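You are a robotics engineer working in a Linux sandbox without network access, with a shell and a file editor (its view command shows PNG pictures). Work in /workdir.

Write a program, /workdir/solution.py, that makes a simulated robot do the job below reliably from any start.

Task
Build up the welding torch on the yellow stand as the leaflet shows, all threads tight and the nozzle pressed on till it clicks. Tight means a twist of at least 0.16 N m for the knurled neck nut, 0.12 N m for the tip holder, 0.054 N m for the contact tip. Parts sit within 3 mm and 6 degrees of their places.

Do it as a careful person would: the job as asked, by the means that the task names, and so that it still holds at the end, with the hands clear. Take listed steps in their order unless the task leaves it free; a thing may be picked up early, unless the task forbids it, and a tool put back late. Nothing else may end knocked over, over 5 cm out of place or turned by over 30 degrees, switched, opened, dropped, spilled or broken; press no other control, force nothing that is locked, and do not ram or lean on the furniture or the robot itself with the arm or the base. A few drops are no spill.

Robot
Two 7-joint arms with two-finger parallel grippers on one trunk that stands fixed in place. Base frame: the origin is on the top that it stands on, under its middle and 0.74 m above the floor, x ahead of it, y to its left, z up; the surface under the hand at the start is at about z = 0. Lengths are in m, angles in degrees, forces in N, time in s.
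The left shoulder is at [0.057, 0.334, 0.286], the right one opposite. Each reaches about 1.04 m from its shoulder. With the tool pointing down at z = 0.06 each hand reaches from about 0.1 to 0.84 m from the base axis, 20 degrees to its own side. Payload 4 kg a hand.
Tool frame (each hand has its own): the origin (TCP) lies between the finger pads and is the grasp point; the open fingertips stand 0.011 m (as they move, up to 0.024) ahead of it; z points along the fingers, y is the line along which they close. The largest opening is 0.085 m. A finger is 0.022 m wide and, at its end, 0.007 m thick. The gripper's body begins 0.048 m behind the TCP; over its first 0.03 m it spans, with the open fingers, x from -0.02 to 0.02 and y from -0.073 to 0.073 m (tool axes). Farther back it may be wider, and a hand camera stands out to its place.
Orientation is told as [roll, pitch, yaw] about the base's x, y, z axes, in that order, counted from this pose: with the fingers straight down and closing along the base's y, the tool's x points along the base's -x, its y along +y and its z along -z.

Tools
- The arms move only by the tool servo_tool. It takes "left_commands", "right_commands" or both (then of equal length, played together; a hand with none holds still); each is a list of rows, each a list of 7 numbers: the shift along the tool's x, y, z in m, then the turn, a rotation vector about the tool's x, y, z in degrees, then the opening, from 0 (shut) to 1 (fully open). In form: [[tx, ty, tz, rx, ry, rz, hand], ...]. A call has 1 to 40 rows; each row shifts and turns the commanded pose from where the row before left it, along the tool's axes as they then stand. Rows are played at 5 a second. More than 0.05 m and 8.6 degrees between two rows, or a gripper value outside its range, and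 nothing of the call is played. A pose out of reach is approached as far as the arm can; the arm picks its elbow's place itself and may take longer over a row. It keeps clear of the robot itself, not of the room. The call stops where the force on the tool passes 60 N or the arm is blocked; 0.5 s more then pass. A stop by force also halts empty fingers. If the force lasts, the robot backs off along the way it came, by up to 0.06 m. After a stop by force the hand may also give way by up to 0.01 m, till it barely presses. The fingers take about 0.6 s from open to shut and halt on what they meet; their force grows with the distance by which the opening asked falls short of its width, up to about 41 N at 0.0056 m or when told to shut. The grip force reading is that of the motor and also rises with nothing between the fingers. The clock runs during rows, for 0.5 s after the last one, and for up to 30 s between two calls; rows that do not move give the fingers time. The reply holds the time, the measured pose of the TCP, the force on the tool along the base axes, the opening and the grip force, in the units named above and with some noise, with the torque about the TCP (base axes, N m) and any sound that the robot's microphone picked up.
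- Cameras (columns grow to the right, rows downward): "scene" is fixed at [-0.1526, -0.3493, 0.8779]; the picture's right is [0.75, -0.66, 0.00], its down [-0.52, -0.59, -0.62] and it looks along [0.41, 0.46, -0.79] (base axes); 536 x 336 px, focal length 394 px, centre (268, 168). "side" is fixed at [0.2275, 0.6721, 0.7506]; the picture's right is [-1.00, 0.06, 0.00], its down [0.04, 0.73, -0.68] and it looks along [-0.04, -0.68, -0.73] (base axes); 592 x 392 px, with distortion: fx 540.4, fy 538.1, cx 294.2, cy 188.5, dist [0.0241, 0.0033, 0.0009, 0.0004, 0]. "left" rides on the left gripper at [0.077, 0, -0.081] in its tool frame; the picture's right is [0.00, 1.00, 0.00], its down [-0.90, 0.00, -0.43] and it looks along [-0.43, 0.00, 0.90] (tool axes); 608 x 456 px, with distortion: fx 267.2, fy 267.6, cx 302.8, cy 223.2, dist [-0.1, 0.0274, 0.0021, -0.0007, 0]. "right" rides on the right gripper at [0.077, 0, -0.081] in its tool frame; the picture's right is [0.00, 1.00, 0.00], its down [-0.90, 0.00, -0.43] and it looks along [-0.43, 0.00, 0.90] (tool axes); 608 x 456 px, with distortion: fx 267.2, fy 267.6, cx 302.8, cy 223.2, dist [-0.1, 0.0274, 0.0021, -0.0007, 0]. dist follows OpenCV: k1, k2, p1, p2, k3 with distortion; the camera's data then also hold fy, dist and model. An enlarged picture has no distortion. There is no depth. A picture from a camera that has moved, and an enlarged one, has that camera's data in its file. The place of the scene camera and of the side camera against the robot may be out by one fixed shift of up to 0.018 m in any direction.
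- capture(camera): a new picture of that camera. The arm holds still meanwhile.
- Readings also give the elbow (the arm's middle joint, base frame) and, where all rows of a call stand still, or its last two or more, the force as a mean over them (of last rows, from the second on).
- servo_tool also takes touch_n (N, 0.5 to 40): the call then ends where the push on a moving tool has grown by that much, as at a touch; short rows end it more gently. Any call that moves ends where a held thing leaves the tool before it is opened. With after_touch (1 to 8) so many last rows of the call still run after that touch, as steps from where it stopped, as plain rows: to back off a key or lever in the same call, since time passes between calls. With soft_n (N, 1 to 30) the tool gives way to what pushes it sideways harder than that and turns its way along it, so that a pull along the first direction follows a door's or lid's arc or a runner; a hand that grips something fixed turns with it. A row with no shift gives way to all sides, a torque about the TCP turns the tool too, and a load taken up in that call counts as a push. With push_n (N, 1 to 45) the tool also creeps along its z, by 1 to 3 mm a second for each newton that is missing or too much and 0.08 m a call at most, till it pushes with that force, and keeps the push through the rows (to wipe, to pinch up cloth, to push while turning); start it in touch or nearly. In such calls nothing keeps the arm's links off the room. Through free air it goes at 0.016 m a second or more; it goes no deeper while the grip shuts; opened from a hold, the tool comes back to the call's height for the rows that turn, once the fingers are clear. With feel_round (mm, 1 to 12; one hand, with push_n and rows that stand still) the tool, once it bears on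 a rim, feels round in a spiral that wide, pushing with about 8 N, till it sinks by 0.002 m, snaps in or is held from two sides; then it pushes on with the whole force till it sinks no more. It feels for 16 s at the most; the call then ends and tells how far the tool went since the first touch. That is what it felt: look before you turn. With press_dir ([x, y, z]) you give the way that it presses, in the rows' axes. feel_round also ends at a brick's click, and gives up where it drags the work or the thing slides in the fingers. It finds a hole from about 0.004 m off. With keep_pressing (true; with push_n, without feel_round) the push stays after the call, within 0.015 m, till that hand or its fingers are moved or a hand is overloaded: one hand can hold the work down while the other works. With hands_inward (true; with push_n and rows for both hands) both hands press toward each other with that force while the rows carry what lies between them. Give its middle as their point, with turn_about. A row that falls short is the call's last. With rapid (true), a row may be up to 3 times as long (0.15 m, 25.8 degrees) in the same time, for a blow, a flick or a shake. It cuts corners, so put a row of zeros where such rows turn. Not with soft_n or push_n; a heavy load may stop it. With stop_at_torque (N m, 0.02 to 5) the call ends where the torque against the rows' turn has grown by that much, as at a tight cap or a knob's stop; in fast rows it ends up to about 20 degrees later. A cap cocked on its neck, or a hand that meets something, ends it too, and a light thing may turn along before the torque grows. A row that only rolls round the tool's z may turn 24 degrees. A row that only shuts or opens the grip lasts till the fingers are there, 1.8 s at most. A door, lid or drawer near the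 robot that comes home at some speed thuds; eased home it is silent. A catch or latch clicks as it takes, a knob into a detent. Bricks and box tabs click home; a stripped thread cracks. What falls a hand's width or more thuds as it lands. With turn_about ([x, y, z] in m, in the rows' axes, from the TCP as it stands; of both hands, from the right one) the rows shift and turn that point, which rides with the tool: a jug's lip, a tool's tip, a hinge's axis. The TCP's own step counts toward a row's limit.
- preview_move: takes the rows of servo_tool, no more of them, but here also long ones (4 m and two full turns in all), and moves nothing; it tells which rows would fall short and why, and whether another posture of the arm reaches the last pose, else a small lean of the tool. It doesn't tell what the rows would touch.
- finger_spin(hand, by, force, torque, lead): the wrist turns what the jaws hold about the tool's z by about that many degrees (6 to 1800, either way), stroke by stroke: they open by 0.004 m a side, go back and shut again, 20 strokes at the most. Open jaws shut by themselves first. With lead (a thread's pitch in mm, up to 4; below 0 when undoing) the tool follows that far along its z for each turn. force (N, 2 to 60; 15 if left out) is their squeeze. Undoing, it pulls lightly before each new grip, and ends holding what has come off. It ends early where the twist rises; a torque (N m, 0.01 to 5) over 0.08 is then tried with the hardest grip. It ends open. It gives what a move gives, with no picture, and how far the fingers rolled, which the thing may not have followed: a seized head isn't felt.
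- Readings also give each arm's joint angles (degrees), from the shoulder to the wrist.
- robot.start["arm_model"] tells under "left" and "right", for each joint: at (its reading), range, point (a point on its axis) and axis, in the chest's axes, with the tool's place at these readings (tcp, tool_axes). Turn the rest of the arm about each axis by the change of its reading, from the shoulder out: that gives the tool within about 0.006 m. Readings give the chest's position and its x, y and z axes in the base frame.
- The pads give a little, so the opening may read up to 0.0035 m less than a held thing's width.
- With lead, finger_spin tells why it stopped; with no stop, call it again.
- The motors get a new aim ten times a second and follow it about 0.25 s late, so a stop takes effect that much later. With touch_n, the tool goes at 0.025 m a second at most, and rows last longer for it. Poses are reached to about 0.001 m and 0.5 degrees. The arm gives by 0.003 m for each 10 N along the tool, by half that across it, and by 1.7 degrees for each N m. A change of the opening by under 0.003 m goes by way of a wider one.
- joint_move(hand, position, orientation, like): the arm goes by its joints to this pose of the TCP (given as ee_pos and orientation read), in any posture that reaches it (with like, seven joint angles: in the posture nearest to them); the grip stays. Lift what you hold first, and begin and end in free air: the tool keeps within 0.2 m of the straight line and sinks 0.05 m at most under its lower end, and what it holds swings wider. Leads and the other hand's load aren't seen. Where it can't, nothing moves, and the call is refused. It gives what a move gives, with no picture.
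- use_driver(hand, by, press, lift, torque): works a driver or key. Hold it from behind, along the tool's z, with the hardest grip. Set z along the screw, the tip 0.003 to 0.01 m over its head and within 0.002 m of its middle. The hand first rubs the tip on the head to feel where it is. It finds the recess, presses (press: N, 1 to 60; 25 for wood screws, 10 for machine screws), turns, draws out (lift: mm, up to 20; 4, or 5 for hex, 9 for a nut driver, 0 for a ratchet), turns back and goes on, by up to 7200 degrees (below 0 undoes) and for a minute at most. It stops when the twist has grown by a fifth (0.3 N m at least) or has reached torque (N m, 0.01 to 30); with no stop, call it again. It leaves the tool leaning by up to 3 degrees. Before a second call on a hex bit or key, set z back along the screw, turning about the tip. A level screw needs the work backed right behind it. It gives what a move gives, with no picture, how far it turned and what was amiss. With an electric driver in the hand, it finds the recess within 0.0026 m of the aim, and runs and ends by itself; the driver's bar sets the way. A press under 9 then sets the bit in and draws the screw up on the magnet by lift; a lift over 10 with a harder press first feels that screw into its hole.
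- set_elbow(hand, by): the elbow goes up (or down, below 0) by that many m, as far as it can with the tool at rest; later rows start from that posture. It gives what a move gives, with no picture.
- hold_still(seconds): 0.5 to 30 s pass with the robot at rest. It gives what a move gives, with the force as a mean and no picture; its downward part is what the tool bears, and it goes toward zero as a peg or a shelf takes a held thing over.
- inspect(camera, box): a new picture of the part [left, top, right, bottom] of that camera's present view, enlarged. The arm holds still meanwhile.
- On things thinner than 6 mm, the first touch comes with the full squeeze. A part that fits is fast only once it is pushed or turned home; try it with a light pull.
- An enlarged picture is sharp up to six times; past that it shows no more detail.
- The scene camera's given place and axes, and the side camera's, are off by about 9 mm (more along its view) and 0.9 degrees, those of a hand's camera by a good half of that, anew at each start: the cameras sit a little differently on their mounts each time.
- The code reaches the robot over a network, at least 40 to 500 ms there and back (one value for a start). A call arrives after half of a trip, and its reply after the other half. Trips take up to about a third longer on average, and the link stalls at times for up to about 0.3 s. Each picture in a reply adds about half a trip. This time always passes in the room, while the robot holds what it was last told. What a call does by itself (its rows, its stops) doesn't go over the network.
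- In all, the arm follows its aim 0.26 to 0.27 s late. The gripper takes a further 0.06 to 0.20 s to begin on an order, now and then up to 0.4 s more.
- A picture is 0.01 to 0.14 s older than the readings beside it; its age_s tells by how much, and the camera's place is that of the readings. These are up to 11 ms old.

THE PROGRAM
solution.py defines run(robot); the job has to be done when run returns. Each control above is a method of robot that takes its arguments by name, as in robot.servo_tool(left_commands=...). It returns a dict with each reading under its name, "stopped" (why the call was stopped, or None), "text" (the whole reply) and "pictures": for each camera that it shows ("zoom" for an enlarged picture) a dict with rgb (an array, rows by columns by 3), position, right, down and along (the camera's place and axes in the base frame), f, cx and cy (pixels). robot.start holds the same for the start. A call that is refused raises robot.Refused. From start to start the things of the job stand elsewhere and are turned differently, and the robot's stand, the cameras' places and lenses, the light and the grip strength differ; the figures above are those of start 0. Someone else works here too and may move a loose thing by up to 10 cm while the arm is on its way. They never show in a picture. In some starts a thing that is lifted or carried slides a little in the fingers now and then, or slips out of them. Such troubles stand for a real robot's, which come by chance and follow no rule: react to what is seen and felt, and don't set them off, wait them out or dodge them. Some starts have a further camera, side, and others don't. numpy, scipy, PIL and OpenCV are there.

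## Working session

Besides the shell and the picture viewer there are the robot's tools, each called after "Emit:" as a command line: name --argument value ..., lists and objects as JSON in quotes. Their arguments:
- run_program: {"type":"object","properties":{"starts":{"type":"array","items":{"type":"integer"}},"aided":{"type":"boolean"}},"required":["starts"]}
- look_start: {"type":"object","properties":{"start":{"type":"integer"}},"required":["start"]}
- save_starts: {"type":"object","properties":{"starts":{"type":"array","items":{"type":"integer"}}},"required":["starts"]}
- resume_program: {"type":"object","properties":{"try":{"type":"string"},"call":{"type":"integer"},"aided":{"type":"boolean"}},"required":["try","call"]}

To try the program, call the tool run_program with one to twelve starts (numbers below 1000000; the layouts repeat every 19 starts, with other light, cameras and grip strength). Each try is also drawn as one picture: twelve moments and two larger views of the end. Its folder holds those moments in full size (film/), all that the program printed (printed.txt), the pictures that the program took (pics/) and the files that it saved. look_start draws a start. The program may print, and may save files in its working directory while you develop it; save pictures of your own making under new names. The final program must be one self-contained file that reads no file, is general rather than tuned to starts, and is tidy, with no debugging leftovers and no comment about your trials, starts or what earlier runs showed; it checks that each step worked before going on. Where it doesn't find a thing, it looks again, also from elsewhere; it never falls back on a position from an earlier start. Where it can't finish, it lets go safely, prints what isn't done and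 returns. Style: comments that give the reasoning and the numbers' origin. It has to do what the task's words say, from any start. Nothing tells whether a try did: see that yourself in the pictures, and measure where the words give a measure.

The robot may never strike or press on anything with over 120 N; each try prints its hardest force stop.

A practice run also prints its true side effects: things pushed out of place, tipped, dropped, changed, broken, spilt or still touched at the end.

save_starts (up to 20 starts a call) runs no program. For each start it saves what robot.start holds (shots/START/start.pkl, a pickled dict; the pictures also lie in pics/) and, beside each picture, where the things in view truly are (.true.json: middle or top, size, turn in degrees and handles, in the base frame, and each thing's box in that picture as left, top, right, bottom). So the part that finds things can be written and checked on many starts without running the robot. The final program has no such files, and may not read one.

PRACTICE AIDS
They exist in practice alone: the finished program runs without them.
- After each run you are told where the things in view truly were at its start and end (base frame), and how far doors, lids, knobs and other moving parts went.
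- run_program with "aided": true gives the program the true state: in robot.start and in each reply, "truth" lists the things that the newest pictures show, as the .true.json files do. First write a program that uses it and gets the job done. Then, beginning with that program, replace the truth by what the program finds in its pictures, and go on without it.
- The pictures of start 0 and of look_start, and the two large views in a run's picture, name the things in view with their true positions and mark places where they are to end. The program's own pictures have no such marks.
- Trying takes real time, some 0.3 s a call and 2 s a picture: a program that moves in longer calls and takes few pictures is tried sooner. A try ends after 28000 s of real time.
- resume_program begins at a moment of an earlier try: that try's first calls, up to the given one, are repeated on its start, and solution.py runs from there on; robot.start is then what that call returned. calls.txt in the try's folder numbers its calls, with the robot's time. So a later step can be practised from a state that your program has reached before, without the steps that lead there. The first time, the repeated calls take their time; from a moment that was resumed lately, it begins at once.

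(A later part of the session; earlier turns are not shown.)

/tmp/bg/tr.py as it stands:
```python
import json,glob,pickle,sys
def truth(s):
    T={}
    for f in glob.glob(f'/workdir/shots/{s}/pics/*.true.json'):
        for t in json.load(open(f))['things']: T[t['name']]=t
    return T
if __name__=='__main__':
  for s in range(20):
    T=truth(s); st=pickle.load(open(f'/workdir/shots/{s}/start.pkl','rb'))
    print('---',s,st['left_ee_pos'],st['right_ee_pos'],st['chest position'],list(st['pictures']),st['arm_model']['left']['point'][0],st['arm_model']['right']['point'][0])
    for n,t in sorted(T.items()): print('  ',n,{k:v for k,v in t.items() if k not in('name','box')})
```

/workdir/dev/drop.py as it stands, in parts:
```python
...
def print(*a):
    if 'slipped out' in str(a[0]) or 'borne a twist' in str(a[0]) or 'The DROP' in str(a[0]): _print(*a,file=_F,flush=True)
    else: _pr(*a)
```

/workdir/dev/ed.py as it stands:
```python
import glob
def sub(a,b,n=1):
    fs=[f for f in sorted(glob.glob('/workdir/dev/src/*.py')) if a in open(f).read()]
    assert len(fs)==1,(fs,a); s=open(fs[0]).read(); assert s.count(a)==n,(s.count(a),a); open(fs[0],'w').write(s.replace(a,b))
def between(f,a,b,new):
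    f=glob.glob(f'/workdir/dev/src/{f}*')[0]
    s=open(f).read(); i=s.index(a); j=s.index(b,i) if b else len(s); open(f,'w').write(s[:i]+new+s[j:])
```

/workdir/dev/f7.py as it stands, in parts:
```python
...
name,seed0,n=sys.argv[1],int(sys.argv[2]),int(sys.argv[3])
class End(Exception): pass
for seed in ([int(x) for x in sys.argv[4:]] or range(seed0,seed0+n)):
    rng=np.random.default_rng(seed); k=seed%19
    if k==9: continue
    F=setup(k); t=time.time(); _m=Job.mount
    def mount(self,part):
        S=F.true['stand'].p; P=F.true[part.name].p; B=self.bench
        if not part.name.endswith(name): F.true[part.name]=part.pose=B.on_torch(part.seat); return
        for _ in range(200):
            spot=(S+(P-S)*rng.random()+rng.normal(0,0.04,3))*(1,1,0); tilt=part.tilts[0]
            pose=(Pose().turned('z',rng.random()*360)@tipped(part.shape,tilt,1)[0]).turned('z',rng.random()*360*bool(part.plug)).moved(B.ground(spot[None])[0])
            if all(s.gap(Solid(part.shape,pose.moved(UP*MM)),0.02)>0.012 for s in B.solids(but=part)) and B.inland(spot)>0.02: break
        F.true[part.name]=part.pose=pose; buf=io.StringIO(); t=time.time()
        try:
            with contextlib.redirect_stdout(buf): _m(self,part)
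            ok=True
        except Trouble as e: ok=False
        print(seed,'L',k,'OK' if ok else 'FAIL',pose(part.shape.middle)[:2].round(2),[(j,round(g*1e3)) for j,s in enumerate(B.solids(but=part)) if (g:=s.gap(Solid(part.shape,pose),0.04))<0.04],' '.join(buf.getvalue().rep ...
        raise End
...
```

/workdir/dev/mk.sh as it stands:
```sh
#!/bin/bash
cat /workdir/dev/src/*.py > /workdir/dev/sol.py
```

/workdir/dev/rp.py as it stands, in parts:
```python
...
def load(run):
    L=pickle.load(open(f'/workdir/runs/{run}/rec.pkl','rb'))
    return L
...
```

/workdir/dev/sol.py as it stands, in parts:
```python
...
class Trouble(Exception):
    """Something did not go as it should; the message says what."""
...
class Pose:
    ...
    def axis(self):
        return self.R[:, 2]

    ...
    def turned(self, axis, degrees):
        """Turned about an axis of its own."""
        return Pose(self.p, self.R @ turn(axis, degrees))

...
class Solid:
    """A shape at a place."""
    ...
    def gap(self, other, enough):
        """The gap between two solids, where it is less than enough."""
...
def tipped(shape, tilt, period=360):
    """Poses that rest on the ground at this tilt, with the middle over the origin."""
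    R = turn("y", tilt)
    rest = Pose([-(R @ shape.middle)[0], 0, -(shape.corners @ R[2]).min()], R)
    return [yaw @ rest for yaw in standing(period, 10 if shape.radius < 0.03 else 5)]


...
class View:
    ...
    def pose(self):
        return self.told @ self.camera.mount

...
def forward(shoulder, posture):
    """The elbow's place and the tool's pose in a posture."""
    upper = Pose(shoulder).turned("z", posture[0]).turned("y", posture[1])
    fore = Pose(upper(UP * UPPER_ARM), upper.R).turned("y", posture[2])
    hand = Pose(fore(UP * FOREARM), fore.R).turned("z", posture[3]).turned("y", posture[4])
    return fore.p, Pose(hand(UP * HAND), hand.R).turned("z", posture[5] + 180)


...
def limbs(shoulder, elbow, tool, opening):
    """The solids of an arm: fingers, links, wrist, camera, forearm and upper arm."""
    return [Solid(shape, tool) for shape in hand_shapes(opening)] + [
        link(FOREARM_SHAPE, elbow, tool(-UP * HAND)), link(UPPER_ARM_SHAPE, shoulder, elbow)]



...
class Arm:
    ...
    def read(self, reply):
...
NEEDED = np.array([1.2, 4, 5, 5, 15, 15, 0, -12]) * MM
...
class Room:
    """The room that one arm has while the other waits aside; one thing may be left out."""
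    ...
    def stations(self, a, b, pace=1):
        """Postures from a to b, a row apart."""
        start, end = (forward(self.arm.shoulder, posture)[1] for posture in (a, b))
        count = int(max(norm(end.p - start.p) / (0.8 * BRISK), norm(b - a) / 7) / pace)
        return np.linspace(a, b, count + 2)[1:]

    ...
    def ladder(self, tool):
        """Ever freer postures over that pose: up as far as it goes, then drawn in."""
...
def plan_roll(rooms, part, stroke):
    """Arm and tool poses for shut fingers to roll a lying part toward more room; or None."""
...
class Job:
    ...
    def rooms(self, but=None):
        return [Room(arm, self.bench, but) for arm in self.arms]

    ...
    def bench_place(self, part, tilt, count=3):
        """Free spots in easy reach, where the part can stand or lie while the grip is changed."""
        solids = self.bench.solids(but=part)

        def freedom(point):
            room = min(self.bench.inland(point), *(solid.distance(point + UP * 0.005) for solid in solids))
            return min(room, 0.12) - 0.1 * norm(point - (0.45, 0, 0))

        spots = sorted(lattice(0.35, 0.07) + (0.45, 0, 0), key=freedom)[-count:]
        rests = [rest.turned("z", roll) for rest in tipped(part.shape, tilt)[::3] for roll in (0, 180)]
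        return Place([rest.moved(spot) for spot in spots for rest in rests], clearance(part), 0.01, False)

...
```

```bash
cd /workdir/dev; export OMP_NUM_THREADS=1 OPENBLAS_NUM_THREADS=1; cat > f8.py <<'E'
import sys,collections
from fake import *
import fake
cnt=collections.Counter()
def strain(self,posture,opening,load=None,spare=0,_s=Room.strain):
    c=_s(self,posture,opening,load,spare); where=sys._getframe(1).f_lineno
    if c==np.inf:
        if posture is None: cnt[(self.arm.name,where,'ik')]+=1
        elif np.random.random()<0.1:
            el,tool=forward(self.arm.shoulder,posture)
            for j,s in enumerate(limbs(self.arm.shoulder,el,tool,opening)):
                bad=[k for k,o in enumerate(self.obstacles) if s.gap(o,0.02)<NEEDED[j] and not(j==5 and self.own_base[k])]+['floor']*bool(s.pose(s.shape.corners)[:,2].min()<NEEDED[j])
                if bad: cnt[(self.arm.name,where,j,bad[0])]+=10; break
    else: cnt[(self.arm.name,where,'ok')]+=1
    return c
_p=fake._pp
def pp(rooms,part,places,sh):
    cnt.clear(); Room.strain=strain; t=time.time()
    print(part.name,part.pose.p.round(3),part.pose.axis.round(2),[(k,round(o.gap(part.solid,0.08)*1e3)) for k,o in enumerate(rooms[0].obstacles) if o.gap(part.solid,0.08)<0.08],file=sys.stderr,flush=True)
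    c=_p(rooms,part,places,sh); print(time.time()-t,c and places.index(c[3]),cnt.most_common(14),file=sys.stderr,flush=True); return c
fake._pp=pp
sys.argv=sys.argv[1:]; exec(open(sys.argv[0]).read())
E
sed -n 1284,1290p sol.py; timeout 250 python3 -W ignore f8.py f7.py neck 114 1 > /tmp/b.txt 2>&1 & timeout 130 python3 -W ignore f8.py f6.py 35 1 > /tmp/a.txt 2>&1; wait; cat /tmp/b.txt | cut -c1-700; grep -A1 -E "^(insul|tip h)" /tmp/a.txt | cut -c1-600 | head -8
```

```text
    def visit(self, tool, opening, lift):
        """A trial of coming straight down to that pose from lift above it."""
        posture = self.posture(tool)
        yield np.inf if posture is None else 0.05 + norm(posture - self.now) / 600
        yield self.strain(posture, opening)
        heights = np.arange(lift, 0, -0.012)
        for height in heights:
torch neck [ 0.294 -0.391  0.012] [-0.91  0.41 -0.03] [(2, 76), (5, 12), (6, 0)]
29.11454129219055 None [(('right', 1288, 0, 5), 35350), (('left', 1288, 0, 5), 31930), (('right', 1288, 0, 'floor'), 12880), (('left', 1288, 0, 'floor'), 1660)]
torch neck [ 0.294 -0.391  0.012] [-0.91  0.41 -0.03] [(2, 76), (5, 12), (6, 0)]
26.681972980499268 None [(('right', 1288, 0, 5), 35910), (('left', 1288, 0, 5), 32560), (('right', 1288, 0, 'floor'), 12640), (('left', 1288, 0, 'floor'), 1280)]
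torch neck [ 0.294 -0.391  0.012] [-0.91  0.41 -0.03] [(2, 76), (5, 12), (6, 0)]
25.299495220184326 None [(('right', 1288, 0, 5), 34890), (('left', 1288, 0, 5), 32210), (('right', 1288, 0, 'floor'), 12210), (('left', 1288, 0, 'floor'), 1530)]
torch neck [ 0.294 -0.391  0.012] [-0.91  0.41 -0.03] [(2, 76), (5, 12), (6, 0)]
31.165716886520386 None [(('right', 1288, 0, 5), 35310), (('left', 1288, 0, 5), 32840), (('right', 1288, 0, 'floor'), 13500), (('left', 1288, 0, 'floor'), 1790)]
torch neck [ 0.294 -0.391  0.012] [-0.91  0.41 -0.03] [(2, 76), (5, 12), (6, 0)]
30.682317972183228 None [(('right', 1288, 0, 5), 35890), (('left', 1288, 0, 5), 31420), (('right', 1288, 0, 'floor'), 12540), (('left', 1288, 0, 'floor'), 1630)]
torch neck [ 0.294 -0.391  0.012] [-0.91  0.41 -0.03] [(2, 76), (5, 12), (6, 0)]
31.22953772544861 None [(('right', 1288, 0, 5), 35430), (('left', 1288, 0, 5), 31710), (('right', 1288, 0, 'floor'), 12600), (('left', 1288, 0, 'floor'), 1520)]
torch neck [ 0.294 -0.391  0.012] [-0.91  0.41 -0.03] [(2, 76), (5, 12), (6, 0)]
29.190757036209106 None [(('right', 1288, 0, 5), 36360), (('left', 1288, 0, 5), 32050), (('right', 1288, 0, 'floor'), 12080), (('left', 1288, 0, 'floor'), 1430)]
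torch neck [ 0.294 -0.391  0.012] [-0.91  0.41 -0.03] [(2, 76), (5, 12), (6, 0)]
31.88387179374695 None [(('right', 1288, 0, 5), 35330), (('left', 1288, 0, 5), 31110), (('right', 1288, 0, 'floor'), 12840), (('left', 1288, 0, 'floor'), 1550)]
torch neck [ 0.294 -0.391  0.012] [-0.91  0.41 -0.03] [(2, 76), (5, 12), (6, 0)]
insulator [ 0.179 -0.058  0.014] [-0. -0. -1.] [(3, 44), (8, 0), (12, 79)]
2.835832357406616 2 [(('left', 1288, 0, 'floor'), 1120), (('right', 1288, 0, 'floor'), 880), (('right', 1291, 'ok'), 212), (('left', 1291, 'ok'), 188), (('right', 1288, 'ok'), 144), (('left', 1288, 1, 'floor'), 140), (('left', 1288, 'ok'), 131), (('left', 1288, 3, 'floor'), 120), (('left', 1288, 1, 12), 110), (('right', 1288, 1, 3), 110), (('left', 1288, 2, 4), 80), (('right', 1288, 1, 12), 70), (('left', 1288, 2, 0), 70), (('right', 1288, 1, 'floor'), 70)]
insulator [0.513 0.21  0.014] [ 0.96  0.   -0.28] [(8, 0)]
0.3977196216583252 2 [(('left', 1288, 0, 'floor'), 600), (('right', 1288, 0, 'floor'), 240), (('left', 1288, 1, 'floor'), 40), (('left', 1291, 'ok'), 20), (('left', 1288, 'ok'), 5)]
insulator [0.584 0.213 0.014] [ 0.83 -0.48 -0.28] [(8, 0)]
0.28386712074279785 2 [(('left', 1288, 0, 'floor'), 420), (('right', 1288, 0, 'floor'), 290), (('left', 1288, 1, 'floor'), 30), (('left', 1291, 'ok'), 20), (('left', 1288, 'ok'), 10)]
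--
tip holder [ 0.227 -0.274  0.009] [ 0.61 -0.79 -0.12] [(3, 23), (7, 71), (9, 0), (11, 44)]
```

```bash
cd /workdir/dev; export OMP_NUM_THREADS=1 OPENBLAS_NUM_THREADS=1; sed -i 's/,0.02)>0.012 for s/,0.03)>0.021 for s/' f7.py; (for n in nut insulator holder; do echo == $n; timeout 180 python3 -W ignore f7.py $n 0 19; done > /tmp/a.txt 2>&1) & (for n in diffuser tip nozzle; do echo == $n; timeout 180 python3 -W ignore f7.py $n 0 19; done > /tmp/b.txt 2>&1); wait; cat /tmp/a.txt /tmp/b.txt | sed -E 's/^[0-9]+ L ([0-9]+) OK \[[^]]*\] \[[^]]*\]/\1:/; s/ [0-9]+s\]/]/g; s/ [0-9]+s$//' | tr '\n' ' ' | sed 's/==/\n==/g'
```

```text
== nut 0: [r -50 z36] <l -20 arc 285 4s> 1: [r -50 z36] <l -20 arc 300 4s> 2: [r 50 z29] <r -30 arc 270 3s> 3: [l -70 z33] <r -30 arc 165 4s> 4: [l -70 z33] <r -40 arc 180 4s> 5: [r 60 z33] <r -30 arc 270 4s> 6: [l -60 z30] <r -30 arc 165 4s> 7: [r -50 z36] <r -40 arc 180 4s> 8: [r 60 z30] <r -20 arc 300 3s> 10: [l 70 z38] <r -30 arc 270 4s> 11: [r -40 z25] <r -20 arc 300 4s> 12: [r -50 z36] <l -20 arc 210 4s> 13: [r 50 z29] <r -30 arc 270 4s> 14: [r -50 z29] <r -20 arc 300 4s> 15: [r -50 z32] <l -20 arc 270 4s> 16: [l 60 z36] <l -20 arc 195 4s> 17: [l -50 z36] <l -30 arc 300 4s> 18: [l -70 z37] <r -20 arc 300 4s> 
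== insulator 0: [r -90 z30] 1: [r -90 z30] 2: [r -90 z28] 3: [l -100 z27 narrow] 
== holder 0: [l -100 z28] <r -10 arc 300 0s> 1: [r -90 z27] <l 0 arc 240 1s> 2: [r -90 z27] <r -10 arc 300 0s> 3: [l -90 z27] <l 0 arc 240 1s> 4: [l -90 z27] <r -10 arc 300 0s> 5: [r 90 z27] <r 0 arc 240 1s> 6: [l -90 z27] <r 0 arc 240 1s> 7: [l -90 z27] <l 0 arc 240 1s> 8: [r -90 z27] <r 0 arc 240 1s> 10: [r -90 z27] <r 0 arc 240 1s> 11: [r -90 z27] <r 0 arc 240 1s> 12: [l -90 z27] <r 0 arc 240 1s> 13: [l -100 z28] <r 0 arc 240 1s> 14: [r -90 z27] <r 0 arc 240 1s> 15: [l -100 z28] <r 0 arc 240 1s> 16: [l -90 z27] <l 0 arc 240 1s> 17: [l -90 z27] <l 0 arc 240 1s> 18: [r 100 z28] <r 0 arc 240 1s> 
== diffuser 0: [l 50 z28] 1: [l 80 z28 P P] [l -60 z29] 2: [l -40 z27] 3: [l 50 z28] 4: [l -80 z28] 5: [l -40 z27] 6: [l -90 z30] 7: [r -70 z29] 8: [r 60 z29] 10: [l -90 z30] 11: [l -30 z24] 12: [r -70 z29] 13: [r 70 z29] 14: [r -70 z29] 15: [r 50 z28] 16: [l -80 z28] 17: [l -30 z24] 18: [r 50 z28] 
== tip 
== nozzle 0: [r 50 z28] 1: [r 50 z28] 2: [l 50 z28] 3: [r -40 z33] 4: [l 50 z28] 5: [l -40 z26] 6: [r -40 z26] 7: [r -40 z33] 8: [r 50 z32] 10: [l 50 z28] 11: [l -60 z35] 12: [l 50 z32] 13: [r 50 z32] 14: [l -70 z33] 15: [r 50 z32] 16: [l -70 z29] 17: [l -30 z24] 18: [r -60 z35] 
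```

```bash
cd /workdir/dev; export OMP_NUM_THREADS=1 OPENBLAS_NUM_THREADS=1; timeout 100 python3 -W ignore f8.py f7.py tip 0 1 > /tmp/b.txt 2>&1 & timeout 100 python3 -W ignore f8.py f7.py insulator 4 1 > /tmp/a.txt 2>&1; wait; cat /tmp/b.txt | cut -c1-500 | head -6; cat /tmp/a.txt | cut -c1-500 | head -8
```

```text
contact tip [ 0.115 -0.017  0.005] [-0.83  0.55  0.  ] [(0, 34), (3, 32), (7, 78), (11, 0)]
50.977861404418945 None [(('right', 1288, 0, 'floor'), 57060), (('left', 1288, 0, 'floor'), 49320), (('right', 1288, 0, 11), 16490), (('left', 1288, 0, 11), 16120), (('right', 1288, 1, 0), 310), (('left', 1288, 1, 0), 220), (('right', 1288, 0, 0), 180), (('left', 1288, 0, 0), 140), (('left', 1288, 2, 6), 40), (('left', 1288, 3, 0), 20), (('right', 1288, 2, 6), 20), (('right', 1288, 2, 7), 10), (('right', 1288, 2, 8), 10), (('left', 1288, 2, 3), 10)]
contact tip [ 0.115 -0.017  0.005] [-0.83  0.55  0.  ] [(0, 34), (3, 32), (7, 78), (11, 0)]
insulator [0.167 0.36  0.014] [-0.75 -0.6  -0.28] [(1, 37), (8, 0)]
7.646708965301514 None [(('right', 1288, 0, 'floor'), 7070), (('left', 1288, 0, 'floor'), 5620), (('right', 1288, 0, 8), 4050), (('left', 1288, 0, 8), 3030), (('right', 1288, 0, 1), 650), (('left', 1288, 0, 1), 330), (('right', 1288, 1, 1), 70), (('left', 1288, 1, 1), 10)]
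insulator [0.167 0.36  0.014] [-0.75 -0.6  -0.28] [(1, 37), (8, 0)]
7.301227331161499 None [(('right', 1288, 0, 'floor'), 7440), (('left', 1288, 0, 'floor'), 5590), (('right', 1288, 0, 8), 3930), (('left', 1288, 0, 8), 3080), (('right', 1288, 0, 1), 540), (('left', 1288, 0, 1), 380), (('right', 1288, 1, 1), 120), (('left', 1288, 1, 1), 10)]
insulator [0.167 0.36  0.014] [-0.75 -0.6  -0.28] [(1, 37), (8, 0)]
7.388852119445801 None [(('right', 1288, 0, 'floor'), 7140), (('left', 1288, 0, 'floor'), 5620), (('right', 1288, 0, 8), 4160), (('left', 1288, 0, 8), 2940), (('right', 1288, 0, 1), 600), (('left', 1288, 0, 1), 340), (('right', 1288, 1, 1), 20), (('left', 1288, 1, 1), 10)]
insulator [0.167 0.36  0.014] [-0.75 -0.6  -0.28] [(1, 37), (8, 0)]
7.069429636001587 None [(('right', 1288, 0, 'floor'), 7170), (('left', 1288, 0, 'floor'), 5540), (('right', 1288, 0, 8), 3620), (('left', 1288, 0, 8), 2880), (('right', 1288, 0, 1), 540), (('left', 1288, 0, 1), 360), (('right', 1288, 1, 1), 80)]
```

```bash
cd /workdir/dev; export OMP_NUM_THREADS=1 OPENBLAS_NUM_THREADS=1; python3 - <<'E'
from ed import *
sub('''        rests = [rest.turned("z", roll) for rest in tipped(part.shape, tilt)[::3] for roll in (0, 180)]
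''','''        # A part that lies awkwardly is not laid down the same way again.
        rests = [rest.turned("z", roll) for rest in tipped(part.shape, tilt)[::3] for roll in (0, 180)
                 if not part.pose or rest.axis[:2] @ part.pose.axis[:2] < 0.4]
''')
E
./mk.sh; python3 - <<'E'
s=open('f7.py').read()
s=s.replace("class End(Exception): pass","class End(Exception): pass\nimport signal\ndef _h(a,b): raise Trouble('slow')\nsignal.signal(signal.SIGALRM,_h)\n_ro=Job.roll_out\ndef ro(self,part):\n    print('ROLL',bool(plan_roll(self.rooms(but=part), part, 0.018)),end=' '); raise KeyError\nJob.roll_out=ro")
s=s.replace("except Trouble as e: ok=False","except (Trouble,KeyError) as e: ok=False")
open('f7.py','w').write(s)
E
(timeout 560 python3 -W ignore f7.py insulator 0 76 > /tmp/a.txt 2>&1) & (timeout 560 python3 -W ignore f7.py tip 0 76 > /tmp/b.txt 2>&1); wait; wc -l /tmp/a.txt /tmp/b.txt; cat /tmp/a.txt /tmp/b.txt | grep -E "FAIL|P |NONE|The"
```

```text
  72 /tmp/a.txt
  72 /tmp/b.txt
 144 total
4 L 4 FAIL [0.16 0.36] [(1, 37)] [NONE 6s] [NONE 6s] ROLL True 12s
7 L 7 OK [ 0.11 -0.05] [(8, 24)] [l 90 z28 P P 6s] [r -90 z30 0s] 7s
27 L 8 FAIL [ 0.26 -0.11] [(11, 24)] [l 90 z29 0s] The insulator: there is no free way for the left arm. [l 90 z29 0s] The insulator: there is no free way for the left arm. [l 90 z29 0s]  4s
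29 L 10 OK [-0.03 -0.09] [(0, 22)] [l -90 z29 0s] The insulator: there is no free way for the left arm. [l 90 z30 0s] 3s
42 L 4 OK [0.14 0.24] [] [r 90 z29 P P 1s] [r -90 z29 0s] 2s
0 L 0 FAIL [ 0.1  -0.01] [(0, 34), (3, 32)] [NONE 39s] [NONE 39s] ROLL False 79s
20 L 1 OK [ 0.17 -0.27] [(5, 27)] [l 110 z28 P P 3s] [l -80 z28 2s] <r 0 arc 285 0s> 6s
38 L 0 FAIL [ 0.11 -0.01] [(3, 31)] [NONE 42s] [NONE 41s] ROLL False 84s
51 L 13 OK [ 0.82 -0.1 ] [] [r -120 z28 P P 1s] [l -30 z23 2s] <r 0 arc 270 0s> 4s
```

```bash
cd /workdir/dev; export OMP_NUM_THREADS=1 OPENBLAS_NUM_THREADS=1; cat > f10.py <<'E'
import sys
from fake import *
_r=Room.route
def why(self,q,sp):
    el,tool=forward(self.arm.shoulder,q); out=[]
    for j,s in enumerate(limbs(self.arm.shoulder,el,tool,self.arm.opening)+([Solid(self.arm.load.shape,tool@self.arm.load.pose)] if self.arm.load else [])):
        out+=[(j,k,round(g*1e3)) for k,o in enumerate(self.obstacles) if (g:=s.gap(o,0.06))<NEEDED[j]+sp and not(j==5 and self.own_base[k])]+[(j,'floor')]*bool(s.pose(s.shape.corners)[:,2].min()<NEEDED[j]+sp)
    return out
def route(self,tool):
    try: return _r(self,tool)
    except Trouble:
        L=[self.ladder(t) for t in (self.arm.tool,tool)]
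        for t,l in zip((self.arm.tool,tool),L): print(t.p.round(3),t.axis.round(2),bool(self.arm.load),len(l),l[0].round(),l[-1].round(),why(self,l[0],0),why(self,l[-1],0.02),file=sys.stderr)
        print([why(self,q,0) for q in self.stations(L[0][-1],L[1][-1])],file=sys.stderr)
        raise KeyError
Room.route=route
sys.argv=sys.argv[1:]; exec(open(sys.argv[0]).read())
E
python3 -W ignore f10.py f7.py insulator 0 0 27 29 2>&1 | cut -c1-600
```

```text
[0.393 0.283 0.491] [ 0.34 -0.05 -0.94] False 6 [ -8. -10.  85.   0.  85.  -0.] [ -8. -10.  85.   0.  85.  -0.] [] [(4, 19, 20), (5, 19, 21)]
[ 0.263 -0.121  0.068] [-0.01  0.28 -0.96] False 6 [-69.  50.  77.   6.  68.  17.] [-71.  52.  34.   5. 109.  18.] [] [(5, 19, 16)]
[[], [], [], [], [], [], [], [], [], [], [], [], [], [], [], [], [(5, 19, 15)], [(5, 19, 15)], [(5, 19, 15)], []]
27 L 8 FAIL [ 0.26 -0.11] [(11, 24)] [l 90 z29 0s] 1s
[0.393 0.283 0.491] [ 0.34 -0.05 -0.94] False 6 [ -8. -10.  85.   0.  85.  -0.] [ -8. -10.  85.   0.  85.  -0.] [] []
[-0.023 -0.102  0.068] [-0.15  0.23 -0.96] False 8 [-94.  43.  93. -11.  57. 150.] [-105.   29.   62.  -12.   99.  131.] [] [(2, 0, 15), (2, 18, 17), (4, 0, 27), (4, 17, 28), (4, 18, 18)]
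[[], [], [], [], [], [], [], [], [], [], [], [], [], [], [], [], [], [], [], [(4, 17, 13)], [(2, 17, 1), (4, 17, 8), (4, 18, 13)], [(2, 17, -9), (2, 18, -8), (4, 17, -2), (4, 18, 3)], [(2, 17, -1), (2, 18, -12), (4, 17, -2), (4, 18, -6)], [(2, 18, -2), (4, 17, 13), (4, 18, -4)], []]
29 L 10 FAIL [-0.03 -0.09] [(0, 22)] [l -90 z29 0s] 2s
```

```bash
cd /workdir/dev; cat src/30_view.py; cat mk.sh; awk 'length>110' sol.py | wc -l;  awk 'length>100' sol.py | wc -l; awk 'length>119' sol.py; python3 -m pyflakes sol.py 2>&1 | head
```

```text
# ---------------------------------------------------------------- pictures

CLEAR_EDGE = 0.05   # relative change a pixel; the bench's mottling and the grain stay near 0.01
DIRECTIONS = 8      # edge directions that the coarse search tells apart


class Camera:
    """A camera; mount is its true pose in the axes that the robot tells for it."""

    def __init__(self, robot, name):
        self.robot, self.name, self.mount, self.calibrated = robot, name, Pose(), False
        self.first = View(robot.start["pictures"][name], self)

    def told(self):
        """Its present pose, as the robot tells it."""
        picture = self.robot.start["pictures"][self.name]
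        axes = np.column_stack([picture["right"], picture["down"], picture["along"]])
        return Pose(picture["position"], Rotation.from_matrix(axes).as_matrix())

    def window(self, point, span):
        """The box that shows span to all sides of the point, or None if that is out of view."""
        pose, size = self.told() @ self.mount, self.first.size
        centre = self.first.pixels(point, pose)
        if not self.first.inside(centre, 8):
            return None
        # An enlargement is sharp up to six times.
        share = 2 * span * self.first.focal[1] / size[1] / max((point - pose.p) @ pose.axis - span / 2, MM)
        half = size / 2 * np.clip(share, 1 / 6, 1)
        centre = np.clip(centre, half, size - half)
        return [round(v) for v in (*(centre - half), *(centre + half))]

    def outlook(self, solid, screens):
        """The share of the solid's edges, beyond a quarter, that it would see, over the distance."""
        eye, middle = self.told().p, solid.pose(solid.shape.middle)
        if not self.window(middle, 0):
            return 0
        share = unscreened(solid.pose(solid.shape.edges(solid.back(eye))[0]), eye, screens).mean()
        return (share - 0.25) / norm(eye - middle)

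    def capture(self):
        return View(self.robot.capture(camera=self.name)["pictures"][self.name], self)

    def zoom(self, box):
        return View(self.robot.inspect(camera=self.name, box=box)["pictures"]["zoom"], self)


class View:
    """A picture, its camera, and the solids (screens) that may hide things in it."""

    def __init__(self, picture, camera):
        self.rgb, self.camera, self.screens = picture["rgb"], camera, []
        self.size, self.told = np.array(self.rgb.shape[1::-1]), camera.told()
        self.focal = np.array([picture["f"], picture.get("fy", picture["f"])], float)
        self.centre = np.array([picture["cx"], picture["cy"]]) - 0.5   # from corners to indices
        self.dist = np.array(picture.get("dist", np.zeros(5)), float)
        smooth = cv2.GaussianBlur(np.float32(self.rgb), (0, 0), 0.8)
        red, green, blue = cv2.split(np.log(smooth + 8))   # 8 keeps the grain in the dark small
        self.colours = cv2.merge([(red + green) / 2, 2 * green - red - blue, red - blue])
        # For edges a change of hue counts three times, since shade and gleam have little of it.
        grey = smooth.mean(axis=2)
        self.vivid = 3 * smooth - 2 * grey[..., None]
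        self.level = np.sqrt(3) * (cv2.blur(grey, (15, 15)) + 20)

    @property
    def pose(self):
        return self.told @ self.camera.mount

    def pixels(self, points, pose=None):
        """Where points of the base frame show; those out of the lens's field land far off."""
        local = (pose or self.pose).inv()(points)
        xy = local[..., :2] / np.maximum(local[..., 2:], 1e-3)
        if self.dist.any():
            k1, k2, p1, p2, k3 = self.dist
            x, y = np.moveaxis(np.clip(xy, -2, 2), -1, 0)
            r2 = np.minimum(x * x + y * y, 3)
            skew = np.stack([2 * p1 * x * y + p2 * (r2 + 2 * x * x),
                             2 * p2 * x * y + p1 * (r2 + 2 * y * y)], axis=-1)
            xy = xy * (1 + k1 * r2 + k2 * r2 ** 2 + k3 * r2 ** 3)[..., None] + skew
        return xy * self.focal + self.centre

    def on_level(self, pixels, z):
        """Where the rays of these pixels meet the level z."""
        xy = (np.reshape(pixels, (-1, 1, 2)) - self.centre) / self.focal
        xy = cv2.undistortPoints(xy, np.eye(3), self.dist)[:, 0]
        rays = np.c_[xy, np.ones(len(xy))] @ self.pose.R.T
        return self.pose.p + rays * (z - self.pose.p[2]) / np.minimum(rays[:, 2:], -1e-3)

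    def inside(self, pixels, border):
        return np.all((pixels >= border) & (pixels < self.size - 1 - border), axis=-1)

    def shows(self, points):
        """Which of the points are in the picture and behind no screen."""
        return self.inside(self.pixels(points), 4) & unscreened(points, self.pose.p, self.screens)

    def scale(self, point):
        """Pixels to the metre at this point."""
        return self.focal[0] / max((point - self.pose.p) @ self.pose.axis, 0.01)

    def coloured(self, bounds):
        return cv2.inRange(self.colours, *bounds) > 0

    def outline(self, solids):
        """The mask of the pixels that the solids cover."""
        mask = np.zeros(self.rgb.shape[:2], np.uint8)
        for solid in solids:
            for body in solid.shape.bodies:
                corners = solid.pose(body)
                corners = corners[(corners - self.pose.p) @ self.pose.axis > 0.01]
                if len(corners):
                    corners = np.int32(np.clip(self.pixels(corners), -5000, 5000) * 8)
                    cv2.fillConvexPoly(mask, cv2.convexHull(corners), 1, shift=3)
        return mask > 0

    def patches(self, mask, shape):
        """The places of the patches in the mask that could be the shape, with their misfit in size."""
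        count, _, stats, centres = cv2.connectedComponentsWithStats(np.uint8(mask))
        if count < 2:
            return []
        spots = self.on_level(centres[1:], shape.middle[2])
        areas = stats[1:, cv2.CC_STAT_AREA] / np.array([self.scale(s) for s in spots]) ** 2
        # Seen whole, a thing covers about the square of its radius; much of it may be hidden.
        excess = np.log(areas / shape.radius ** 2)
        return [(abs(more - 0.5), spot) for more, spot in zip(excess, spots) if -3.5 < more < 1.8]

    def edge_maps(self, shrink, bounds):
        """For each direction, how clearly such an edge runs near each pixel of a smaller copy.

        Edges that border on the given colour count three times as much as others.
        """
        vivid, level, tint = (cv2.resize(image, None, fx=shrink, fy=shrink, interpolation=cv2.INTER_AREA)
                              for image in (self.vivid, self.level, np.float32(self.coloured(bounds))))
        weight = np.clip(cv2.dilate(3 * tint, np.ones((3, 3))), 1 / 3, 1)
        dx, dy = (cv2.Sobel(vivid, -1, *order) / (8 * level[..., None]) for order in ((1, 0), (0, 1)))
        whole = np.sum(dx * dx + dy * dy, axis=2) + 1e-9
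        maps = []
        for a in np.arange(DIRECTIONS) * np.pi / DIRECTIONS:
            across = np.sum((dx * np.cos(a) + dy * np.sin(a)) ** 2, axis=2)
            clear = np.tanh(np.sqrt(across) / CLEAR_EDGE) ** 2 * (across / whole) ** 3
            maps.append(np.float32(clear * weight))
        return maps


def unscreened(points, eye, screens):
    shown = np.ones(len(points), bool)
    for screen in screens:
        shown &= ~screen.shape.hides(screen.back(points), screen.back(eye))
    return shown


def sample(image, pixels):
    u, v = np.moveaxis(np.float32(pixels), -1, 0)
    return cv2.remap(image, u, v, cv2.INTER_LINEAR, borderMode=cv2.BORDER_REPLICATE)


class Edges:
    """The edges that a shape should show in a view, and the search for them in the picture."""

    def __init__(self, view, shape, pose, screened=True):
        points, stretches = shape.edges(pose.inv()(view.pose.p))
        keep = view.shows(pose(points)) if screened else np.ones(len(points), bool)
        # A point counts by the length of its stretch as the camera sees it.
        lengths = norm(np.cross(stretches, unit(pose.inv()(view.pose.p) - points)), axis=1)
        self.weights, self.share = lengths[keep] / lengths.mean(), lengths[keep].sum() / lengths.sum()
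        self.view, self.points, self.at = view, points[keep], view.pixels(pose(points[keep]))
        along = unit(view.pixels(pose(self.points + stretches[keep] / 10)) - self.at)
        self.normals = along[:, ::-1] * [1, -1]

    def match(self, reach):
        """Finds for each point the likeliest true edge within reach (pixels), and its merit."""
        offsets = np.arange(-reach - 0.5, reach + 0.75, 0.5)
        step = self.normals[:, None]
        at = self.at[:, None] + offsets[:, None] * step
        change = sample(self.view.vivid, at + step) - sample(self.view.vivid, at - step)
        strength = norm(change, axis=-1) / (2 * sample(self.view.level, at))
        before, here, after = strength[:, :-2], strength[:, 1:-1], strength[:, 2:]
        offsets = offsets[1:-1]
        merit = np.tanh(2 * here / CLEAR_EDGE) ** 2 * ((here >= before) & (here > after))
        best = np.arange(len(at)), (merit * np.exp(-(offsets / reach) ** 2)).argmax(axis=1)
        bulge = np.maximum(2 * here[best] - before[best] - after[best], 1e-6)
        peak = offsets[best[1]] + np.clip(0.25 * (after[best] - before[best]) / bulge, -0.25, 0.25)
        self.found, self.merit = self.at + peak[:, None] * self.normals, merit[best]
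        self.reach = reach

    def misses(self, pose):
        """How far (pixels) each point lies from its true edge, with the shape so placed."""
        return np.sum((self.view.pixels(pose(self.points)) - self.found) * self.normals, axis=1)


def sweep(views, thing, poses, offsets):
    """Tries each pose at each offset; gives the poses at their best offsets, best first."""
    centre, scores = offsets.mean(axis=0), np.zeros((len(poses), len(offsets)))
    for view in views:
        shrink = min(1, 1 / (thing.grain * view.scale(poses[0](thing.shape.middle) + centre)))
        maps = view.edge_maps(shrink, thing.colour)
        for pose, score in zip(poses, scores):
            edges = Edges(view, thing.shape, pose.moved(centre), screened=False)
            some = np.searchsorted(edges.weights.cumsum(), np.arange(0.5, 80) / 80 * len(edges.weights))
            ways = np.round(np.arctan2(*edges.normals[some].T[::-1]) / np.pi * DIRECTIONS) % DIRECTIONS
            at = view.pixels(pose(edges.points[some])[:, None] + offsets)
            inside, at = view.inside(at, 0), (at + 0.5) * shrink - 0.5
            score += sum((sample(maps[int(way)], at[ways == way]) * inside[ways == way]).sum(axis=0)
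                         for way in np.unique(ways)) / len(ways)
    return [poses[k].moved(offsets[scores[k].argmax()]) for k in np.argsort(-scores.max(axis=1))]


# How far a fit may be expected to shift (mm) and turn a thing along and about x, y and z.
ON_THE_GROUND = (10, 10, 0, 0, 0, 20)
SEEMINGLY = (10, 10, 10, 1, 1, 20)      # takes up the error of a camera not yet calibrated
MOUNT_PLAY = (4, 4, 4, 0.6, 0.6, 0.6)   # as the robot's description gives it


@dataclass
class Fit:
    pose: Pose
    seen: list              # the edges, as they were found in each view
    support: float = 0.0    # the share of the edges in view that the pictures bear out
    share: float = 0.0      # the share of the edges that are in view
    tint: float = 0.0       # the share of its matt area that has the right colour

    @property
    def form(self):
        return self.support * min(1, self.share / 0.3)

    @property
    def merit(self):
        return self.form * min(1, self.tint / 0.12) + 0.08 * self.tint


def fit(views, thing, pose, play=ON_THE_GROUND, axes=np.eye(3)):
    """Lays the thing's edges on those of the pictures, searching ever more narrowly.

    The thing moves about its middle, along the given axes.
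    """
    frame = Pose(pose(thing.shape.middle), axes)
    inner, state, ways = frame.inv() @ pose, np.zeros(6), np.eye(6)

    def placed(state):
        return frame.nudged(state * play) @ inner

    def misses(state):
        # Gleam falsifies a thing's size, so a calibrated camera has no say in its distance.
        moved = placed(state)
        shift = moved(thing.shape.middle) - pose(thing.shape.middle)
        rays = [unit(frame.p - edges.view.pose.p) * edges.view.camera.calibrated for edges in seen]
        return np.concatenate([edges.misses(moved.moved(-ray * (ray @ shift))) / edges.reach
                               for edges, ray in zip(seen, rays)])

    for width in np.geomspace(2 * thing.grain, 0.25 * MM, 6):
        seen = [edges for view in views if len((edges := Edges(view, thing.shape, pose)).points)]
        if not seen:
            return Fit(pose, seen)
        for edges in seen:
            edges.match(max(1.5, width * edges.view.scale(frame.p)))
        merit, miss = np.concatenate([edges.merit * edges.weights for edges in seen]), misses(state)
        slopes = np.column_stack([(misses(state + 1e-4 * d) - miss) / 1e-4 for d in ways])
        for _ in range(4):
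            # Least squares in which a point counts the less, the farther it lies off.
            weighted = slopes.T * (4 * merit / (1 + (3 * miss) ** 2))
            step = np.linalg.solve(weighted @ slopes + ways, weighted @ miss + state)
            state, miss = state - step, miss - slopes @ step
        pose = placed(state)
    support = merit @ np.exp(-miss ** 2) / sum(edges.weights.sum() for edges in seen)
    area = seen[0].view.outline([Solid(thing.shape, pose)])
    tint = seen[0].view.coloured(thing.colour)[area].sum() / max(area.sum() * thing.shape.matt.mean(), 1)
    return Fit(pose, seen, support, max(edges.share for edges in seen), min(tint, 1))


def reconcile(seen, pose, play):
    """Moves a thing, and the cameras on their mounts, till the edges seen of it all agree.

    Gives the thing's pose and the median distance by which the edges still miss.
    """
    cameras = list(dict.fromkeys(edges.view.camera for edges in seen))
    plays = np.array([play] + [MOUNT_PLAY] * len(cameras))

    def placed(state):
        steps = state.reshape(-1, 6) * plays
        for camera, step in zip(cameras, steps[1:]):
            camera.mount, camera.calibrated = Pose().nudged(step), True
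        return pose.nudged(steps[0])

    def misses(state):
        at = placed(state)
        return np.concatenate([e.misses(at) * e.merit / e.view.scale(at.p) for e in seen])

    # An edge is found to about 0.2 mm.
    state = least_squares(lambda state: np.r_[misses(state) / (0.2 * MM), state],
                          np.zeros(plays.size), loss="soft_l1").x
    return placed(state), np.median(np.abs(misses(state)))

#!/bin/bash
cat /workdir/dev/src/*.py > /workdir/dev/sol.py
12
83
python3.13: No module named pyflakes
```

```bash
cd /workdir/dev; cat > mk.sh <<'E'
#!/bin/bash
python3 - <<'P'
import glob
open('/workdir/dev/sol.py','w').write('\n\n\n'.join(open(f).read().strip('\n') for f in sorted(glob.glob('/workdir/dev/src/*.py')))+'\n')
P
E
./mk.sh; awk 'length>105 {print FILENAME": "length": "$0}' src/*.py | cut -c5-; python3 - <<'E'
import ast,re,collections
s=open('/workdir/dev/sol.py').read(); t=ast.parse(s)
uses=collections.Counter([n.id for n in ast.walk(t) if isinstance(n,ast.Name) and isinstance(n.ctx,ast.Load)]+[n.attr for n in ast.walk(t) if isinstance(n,ast.Attribute) and isinstance(n.ctx,ast.Load)])
defs={n.name for n in ast.walk(t) if isinstance(n,(ast.FunctionDef,ast.ClassDef))}|{n.id for n in ast.walk(t) if isinstance(n,ast.Name) and isinstance(n.ctx,ast.Store)}|{n.attr for n in ast.walk(t) if isinstance(n,ast.Attribute) and isinstance(n.ctx,ast.Store)}|{(a.asname or a.name) for n in ast.walk(t) if isinstance(n,(ast.Import,ast.ImportFrom)) for a in n.names}
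print('unused',[d for d in defs if not uses[d]])
for f in ast.walk(t):
    if isinstance(f,ast.FunctionDef):
        L={n.id for n in ast.walk(f) if isinstance(n,ast.Name) and isinstance(n.ctx,ast.Load)}
        u=[a.arg for a in f.args.args if a.arg not in L and a.arg!='self']+[n.id for n in ast.walk(f) if isinstance(n,ast.Name) and isinstance(n.ctx,ast.Store) and n.id not in L and n.id!='_']
        if u: print(f.name,u)
E
```

```text
20_things.py: 106:              shank=Band(0.014, 0.027, 0.012), flats=Band(0.002, 0.012, 0.017), pitch=0.00125, torque=0.12,
30_view.py: 107:         share = 2 * span * self.first.focal[1] / size[1] / max((point - pose.p) @ pose.axis - span / 2, MM)
40_body.py: 111: CAMERA_SHAPE = Shape([np.vstack([slab(19, 22, -112, -73) + (81, 0, 0), slab(2, 15, -135, -110) + (38, 0, 0)])],
40_body.py: 112: ARM_BASE_SHAPE = Shape([lathe((56, 0), (56, 240), sides=12), lathe((66, 225), (66, 340), sides=12)], spacing=15)
40_body.py: 108:     links = [prism(14, (y + 2, z - 38), (y + 15, z - 38), (y + 32, z - 47), (73, -80), (70, -92), (8, -90)),
50_arm.py: 107:             stopped = self.read(self.robot.servo_tool(**{f"{self.name}_commands": some.tolist()}, **stops))
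60_bench.py: 116:     return best_fit(views, part, guesses, *play, key=lambda found: found.form - 3 * norm(found.pose.p - expected.p))
60_bench.py: 106:     """The neck at each roll and swung a little; at a wrong roll, a fit clings to one face of its plug."""
60_bench.py: 107:         self.fixed = [Camera(robot, name) for name in ("scene", "side") if name in robot.start["pictures"]]
60_bench.py: 113:         for pose in [pose for pose in guesses if 45 < slope(pose.axis) < 135 and not self.has_room(thing, pose)]:
60_bench.py: 111:             guesses = [sweep([view], thing, variants(thing, pose), lattice(5 * MM, MM))[0] for pose in guesses]
60_bench.py: 115:         found = best_fit([view], thing, guesses, ON_THE_GROUND if view.camera.calibrated else SEEMINGLY, key=merit)
60_bench.py: 113:             if self.has_room(part, rest, -3 * MM) and not self.has_room(part, rest.moved(UP * 3 * MM), 2.9 * MM):
60_bench.py: 106:             if len(tried) < 10 and not any(camera is c and norm(point - p) < doubt / 2 for c, p in tried):
60_bench.py: 119:             view.camera in self.watchers(base, base.pose) and self.spot(view.camera, thing, base.pose(UP * 0.02), 0.08)
70_plan.py: 109:             range(-130, 131, 10), (-15, -7) * overhang + (0, 2, 5, 9, 13, 22, 32, 48), (3.5, 7, 11, 14, 17)):
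70_plan.py: 107:         gap = min(Solid(shape, flip @ grip).gap(Solid(part.shape), 0.02) for shape in (palm, CAMERA_SHAPE))
70_plan.py: 110:         self.lows, self.highs = np.array([(solid.low, solid.high) for solid in self.obstacles]).swapaxes(0, 1)
70_plan.py: 109:                            key=lambda each: self.strain(self.posture(each), self.arm.opening, self.arm.load))
70_plan.py: 106:                     return [forward(self.arm.shoulder, posture)[1] for a, b in itertools.pairwise(corners)
70_plan.py: 107:             R = turn("z", bearing + turned) @ FINGERS_DOWN @ turn("y", slope(SIGHT.axis) - slant - slanted)
70_plan.py: 108:     level, waist = heading(part.pose.R[2].round(3)), Pose(part.waist)   # so rolled, the fingers close level
70_plan.py: 116:         if choice := cheapest(trial(room, place, *grip, some, gape, skew) for room, grip, some, skew in options)[1]:
70_plan.py: 113:     return cheapest(itertools.starmap(trial, itertools.product(rooms, (1, -1), (0, 180), range(-50, 51, 10))))[1]
80_job.py: 109:     if arm.follow([goal.moved(UP * (part.rim + 8 * MM - part.rest)) @ arm.load.pose.inv()], WARY, touch_n=3):
80_job.py: 108:             tools = [room.viewpoint(stand.middle, distance, slant, bearing, 30) for distance, slant, bearing
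80_job.py: 106:         points = [point for point in near * (1, 1, 0) + lattice(0.9, 0.3) if self.bench.inland(point) > 0]
80_job.py: 110:             if (bench.find(thing, views) or bench.find_on_top(thing, views[:2])) and self.look_closely(thing):
80_job.py: 108:         return any(self.look_round(camera, thing) or self.bench.refind(thing, [self.bench.overlook(camera)])
80_job.py: 107:             room = min(self.bench.inland(point), *(solid.distance(point + UP * 0.005) for solid in solids))
80_job.py: 106:         return Place([rest.moved(spot) for spot in spots for rest in rests], clearance(part), 0.01, False)
80_job.py: 108:         way, opening = unit((block.middle - part.middle) * (1, 1, 0)) * 0.03, 2 * block.shape.high[1] + GAPE
80_job.py: 118:                 self.set_down(arm, part, [self.bench_place(part, tilt, count) for count in (3, 20) for tilt in tilts])
80_job.py: 111:         home = "snap" in arm.heard or part.pose.p[2] + 0.006 + arm.tool.p[2] - tool.p[2] < part.seat + 1.5 * MM
unused ['run', '__matmul__', '_', 'score', '__call__']
sweep ['score', 'score']
```

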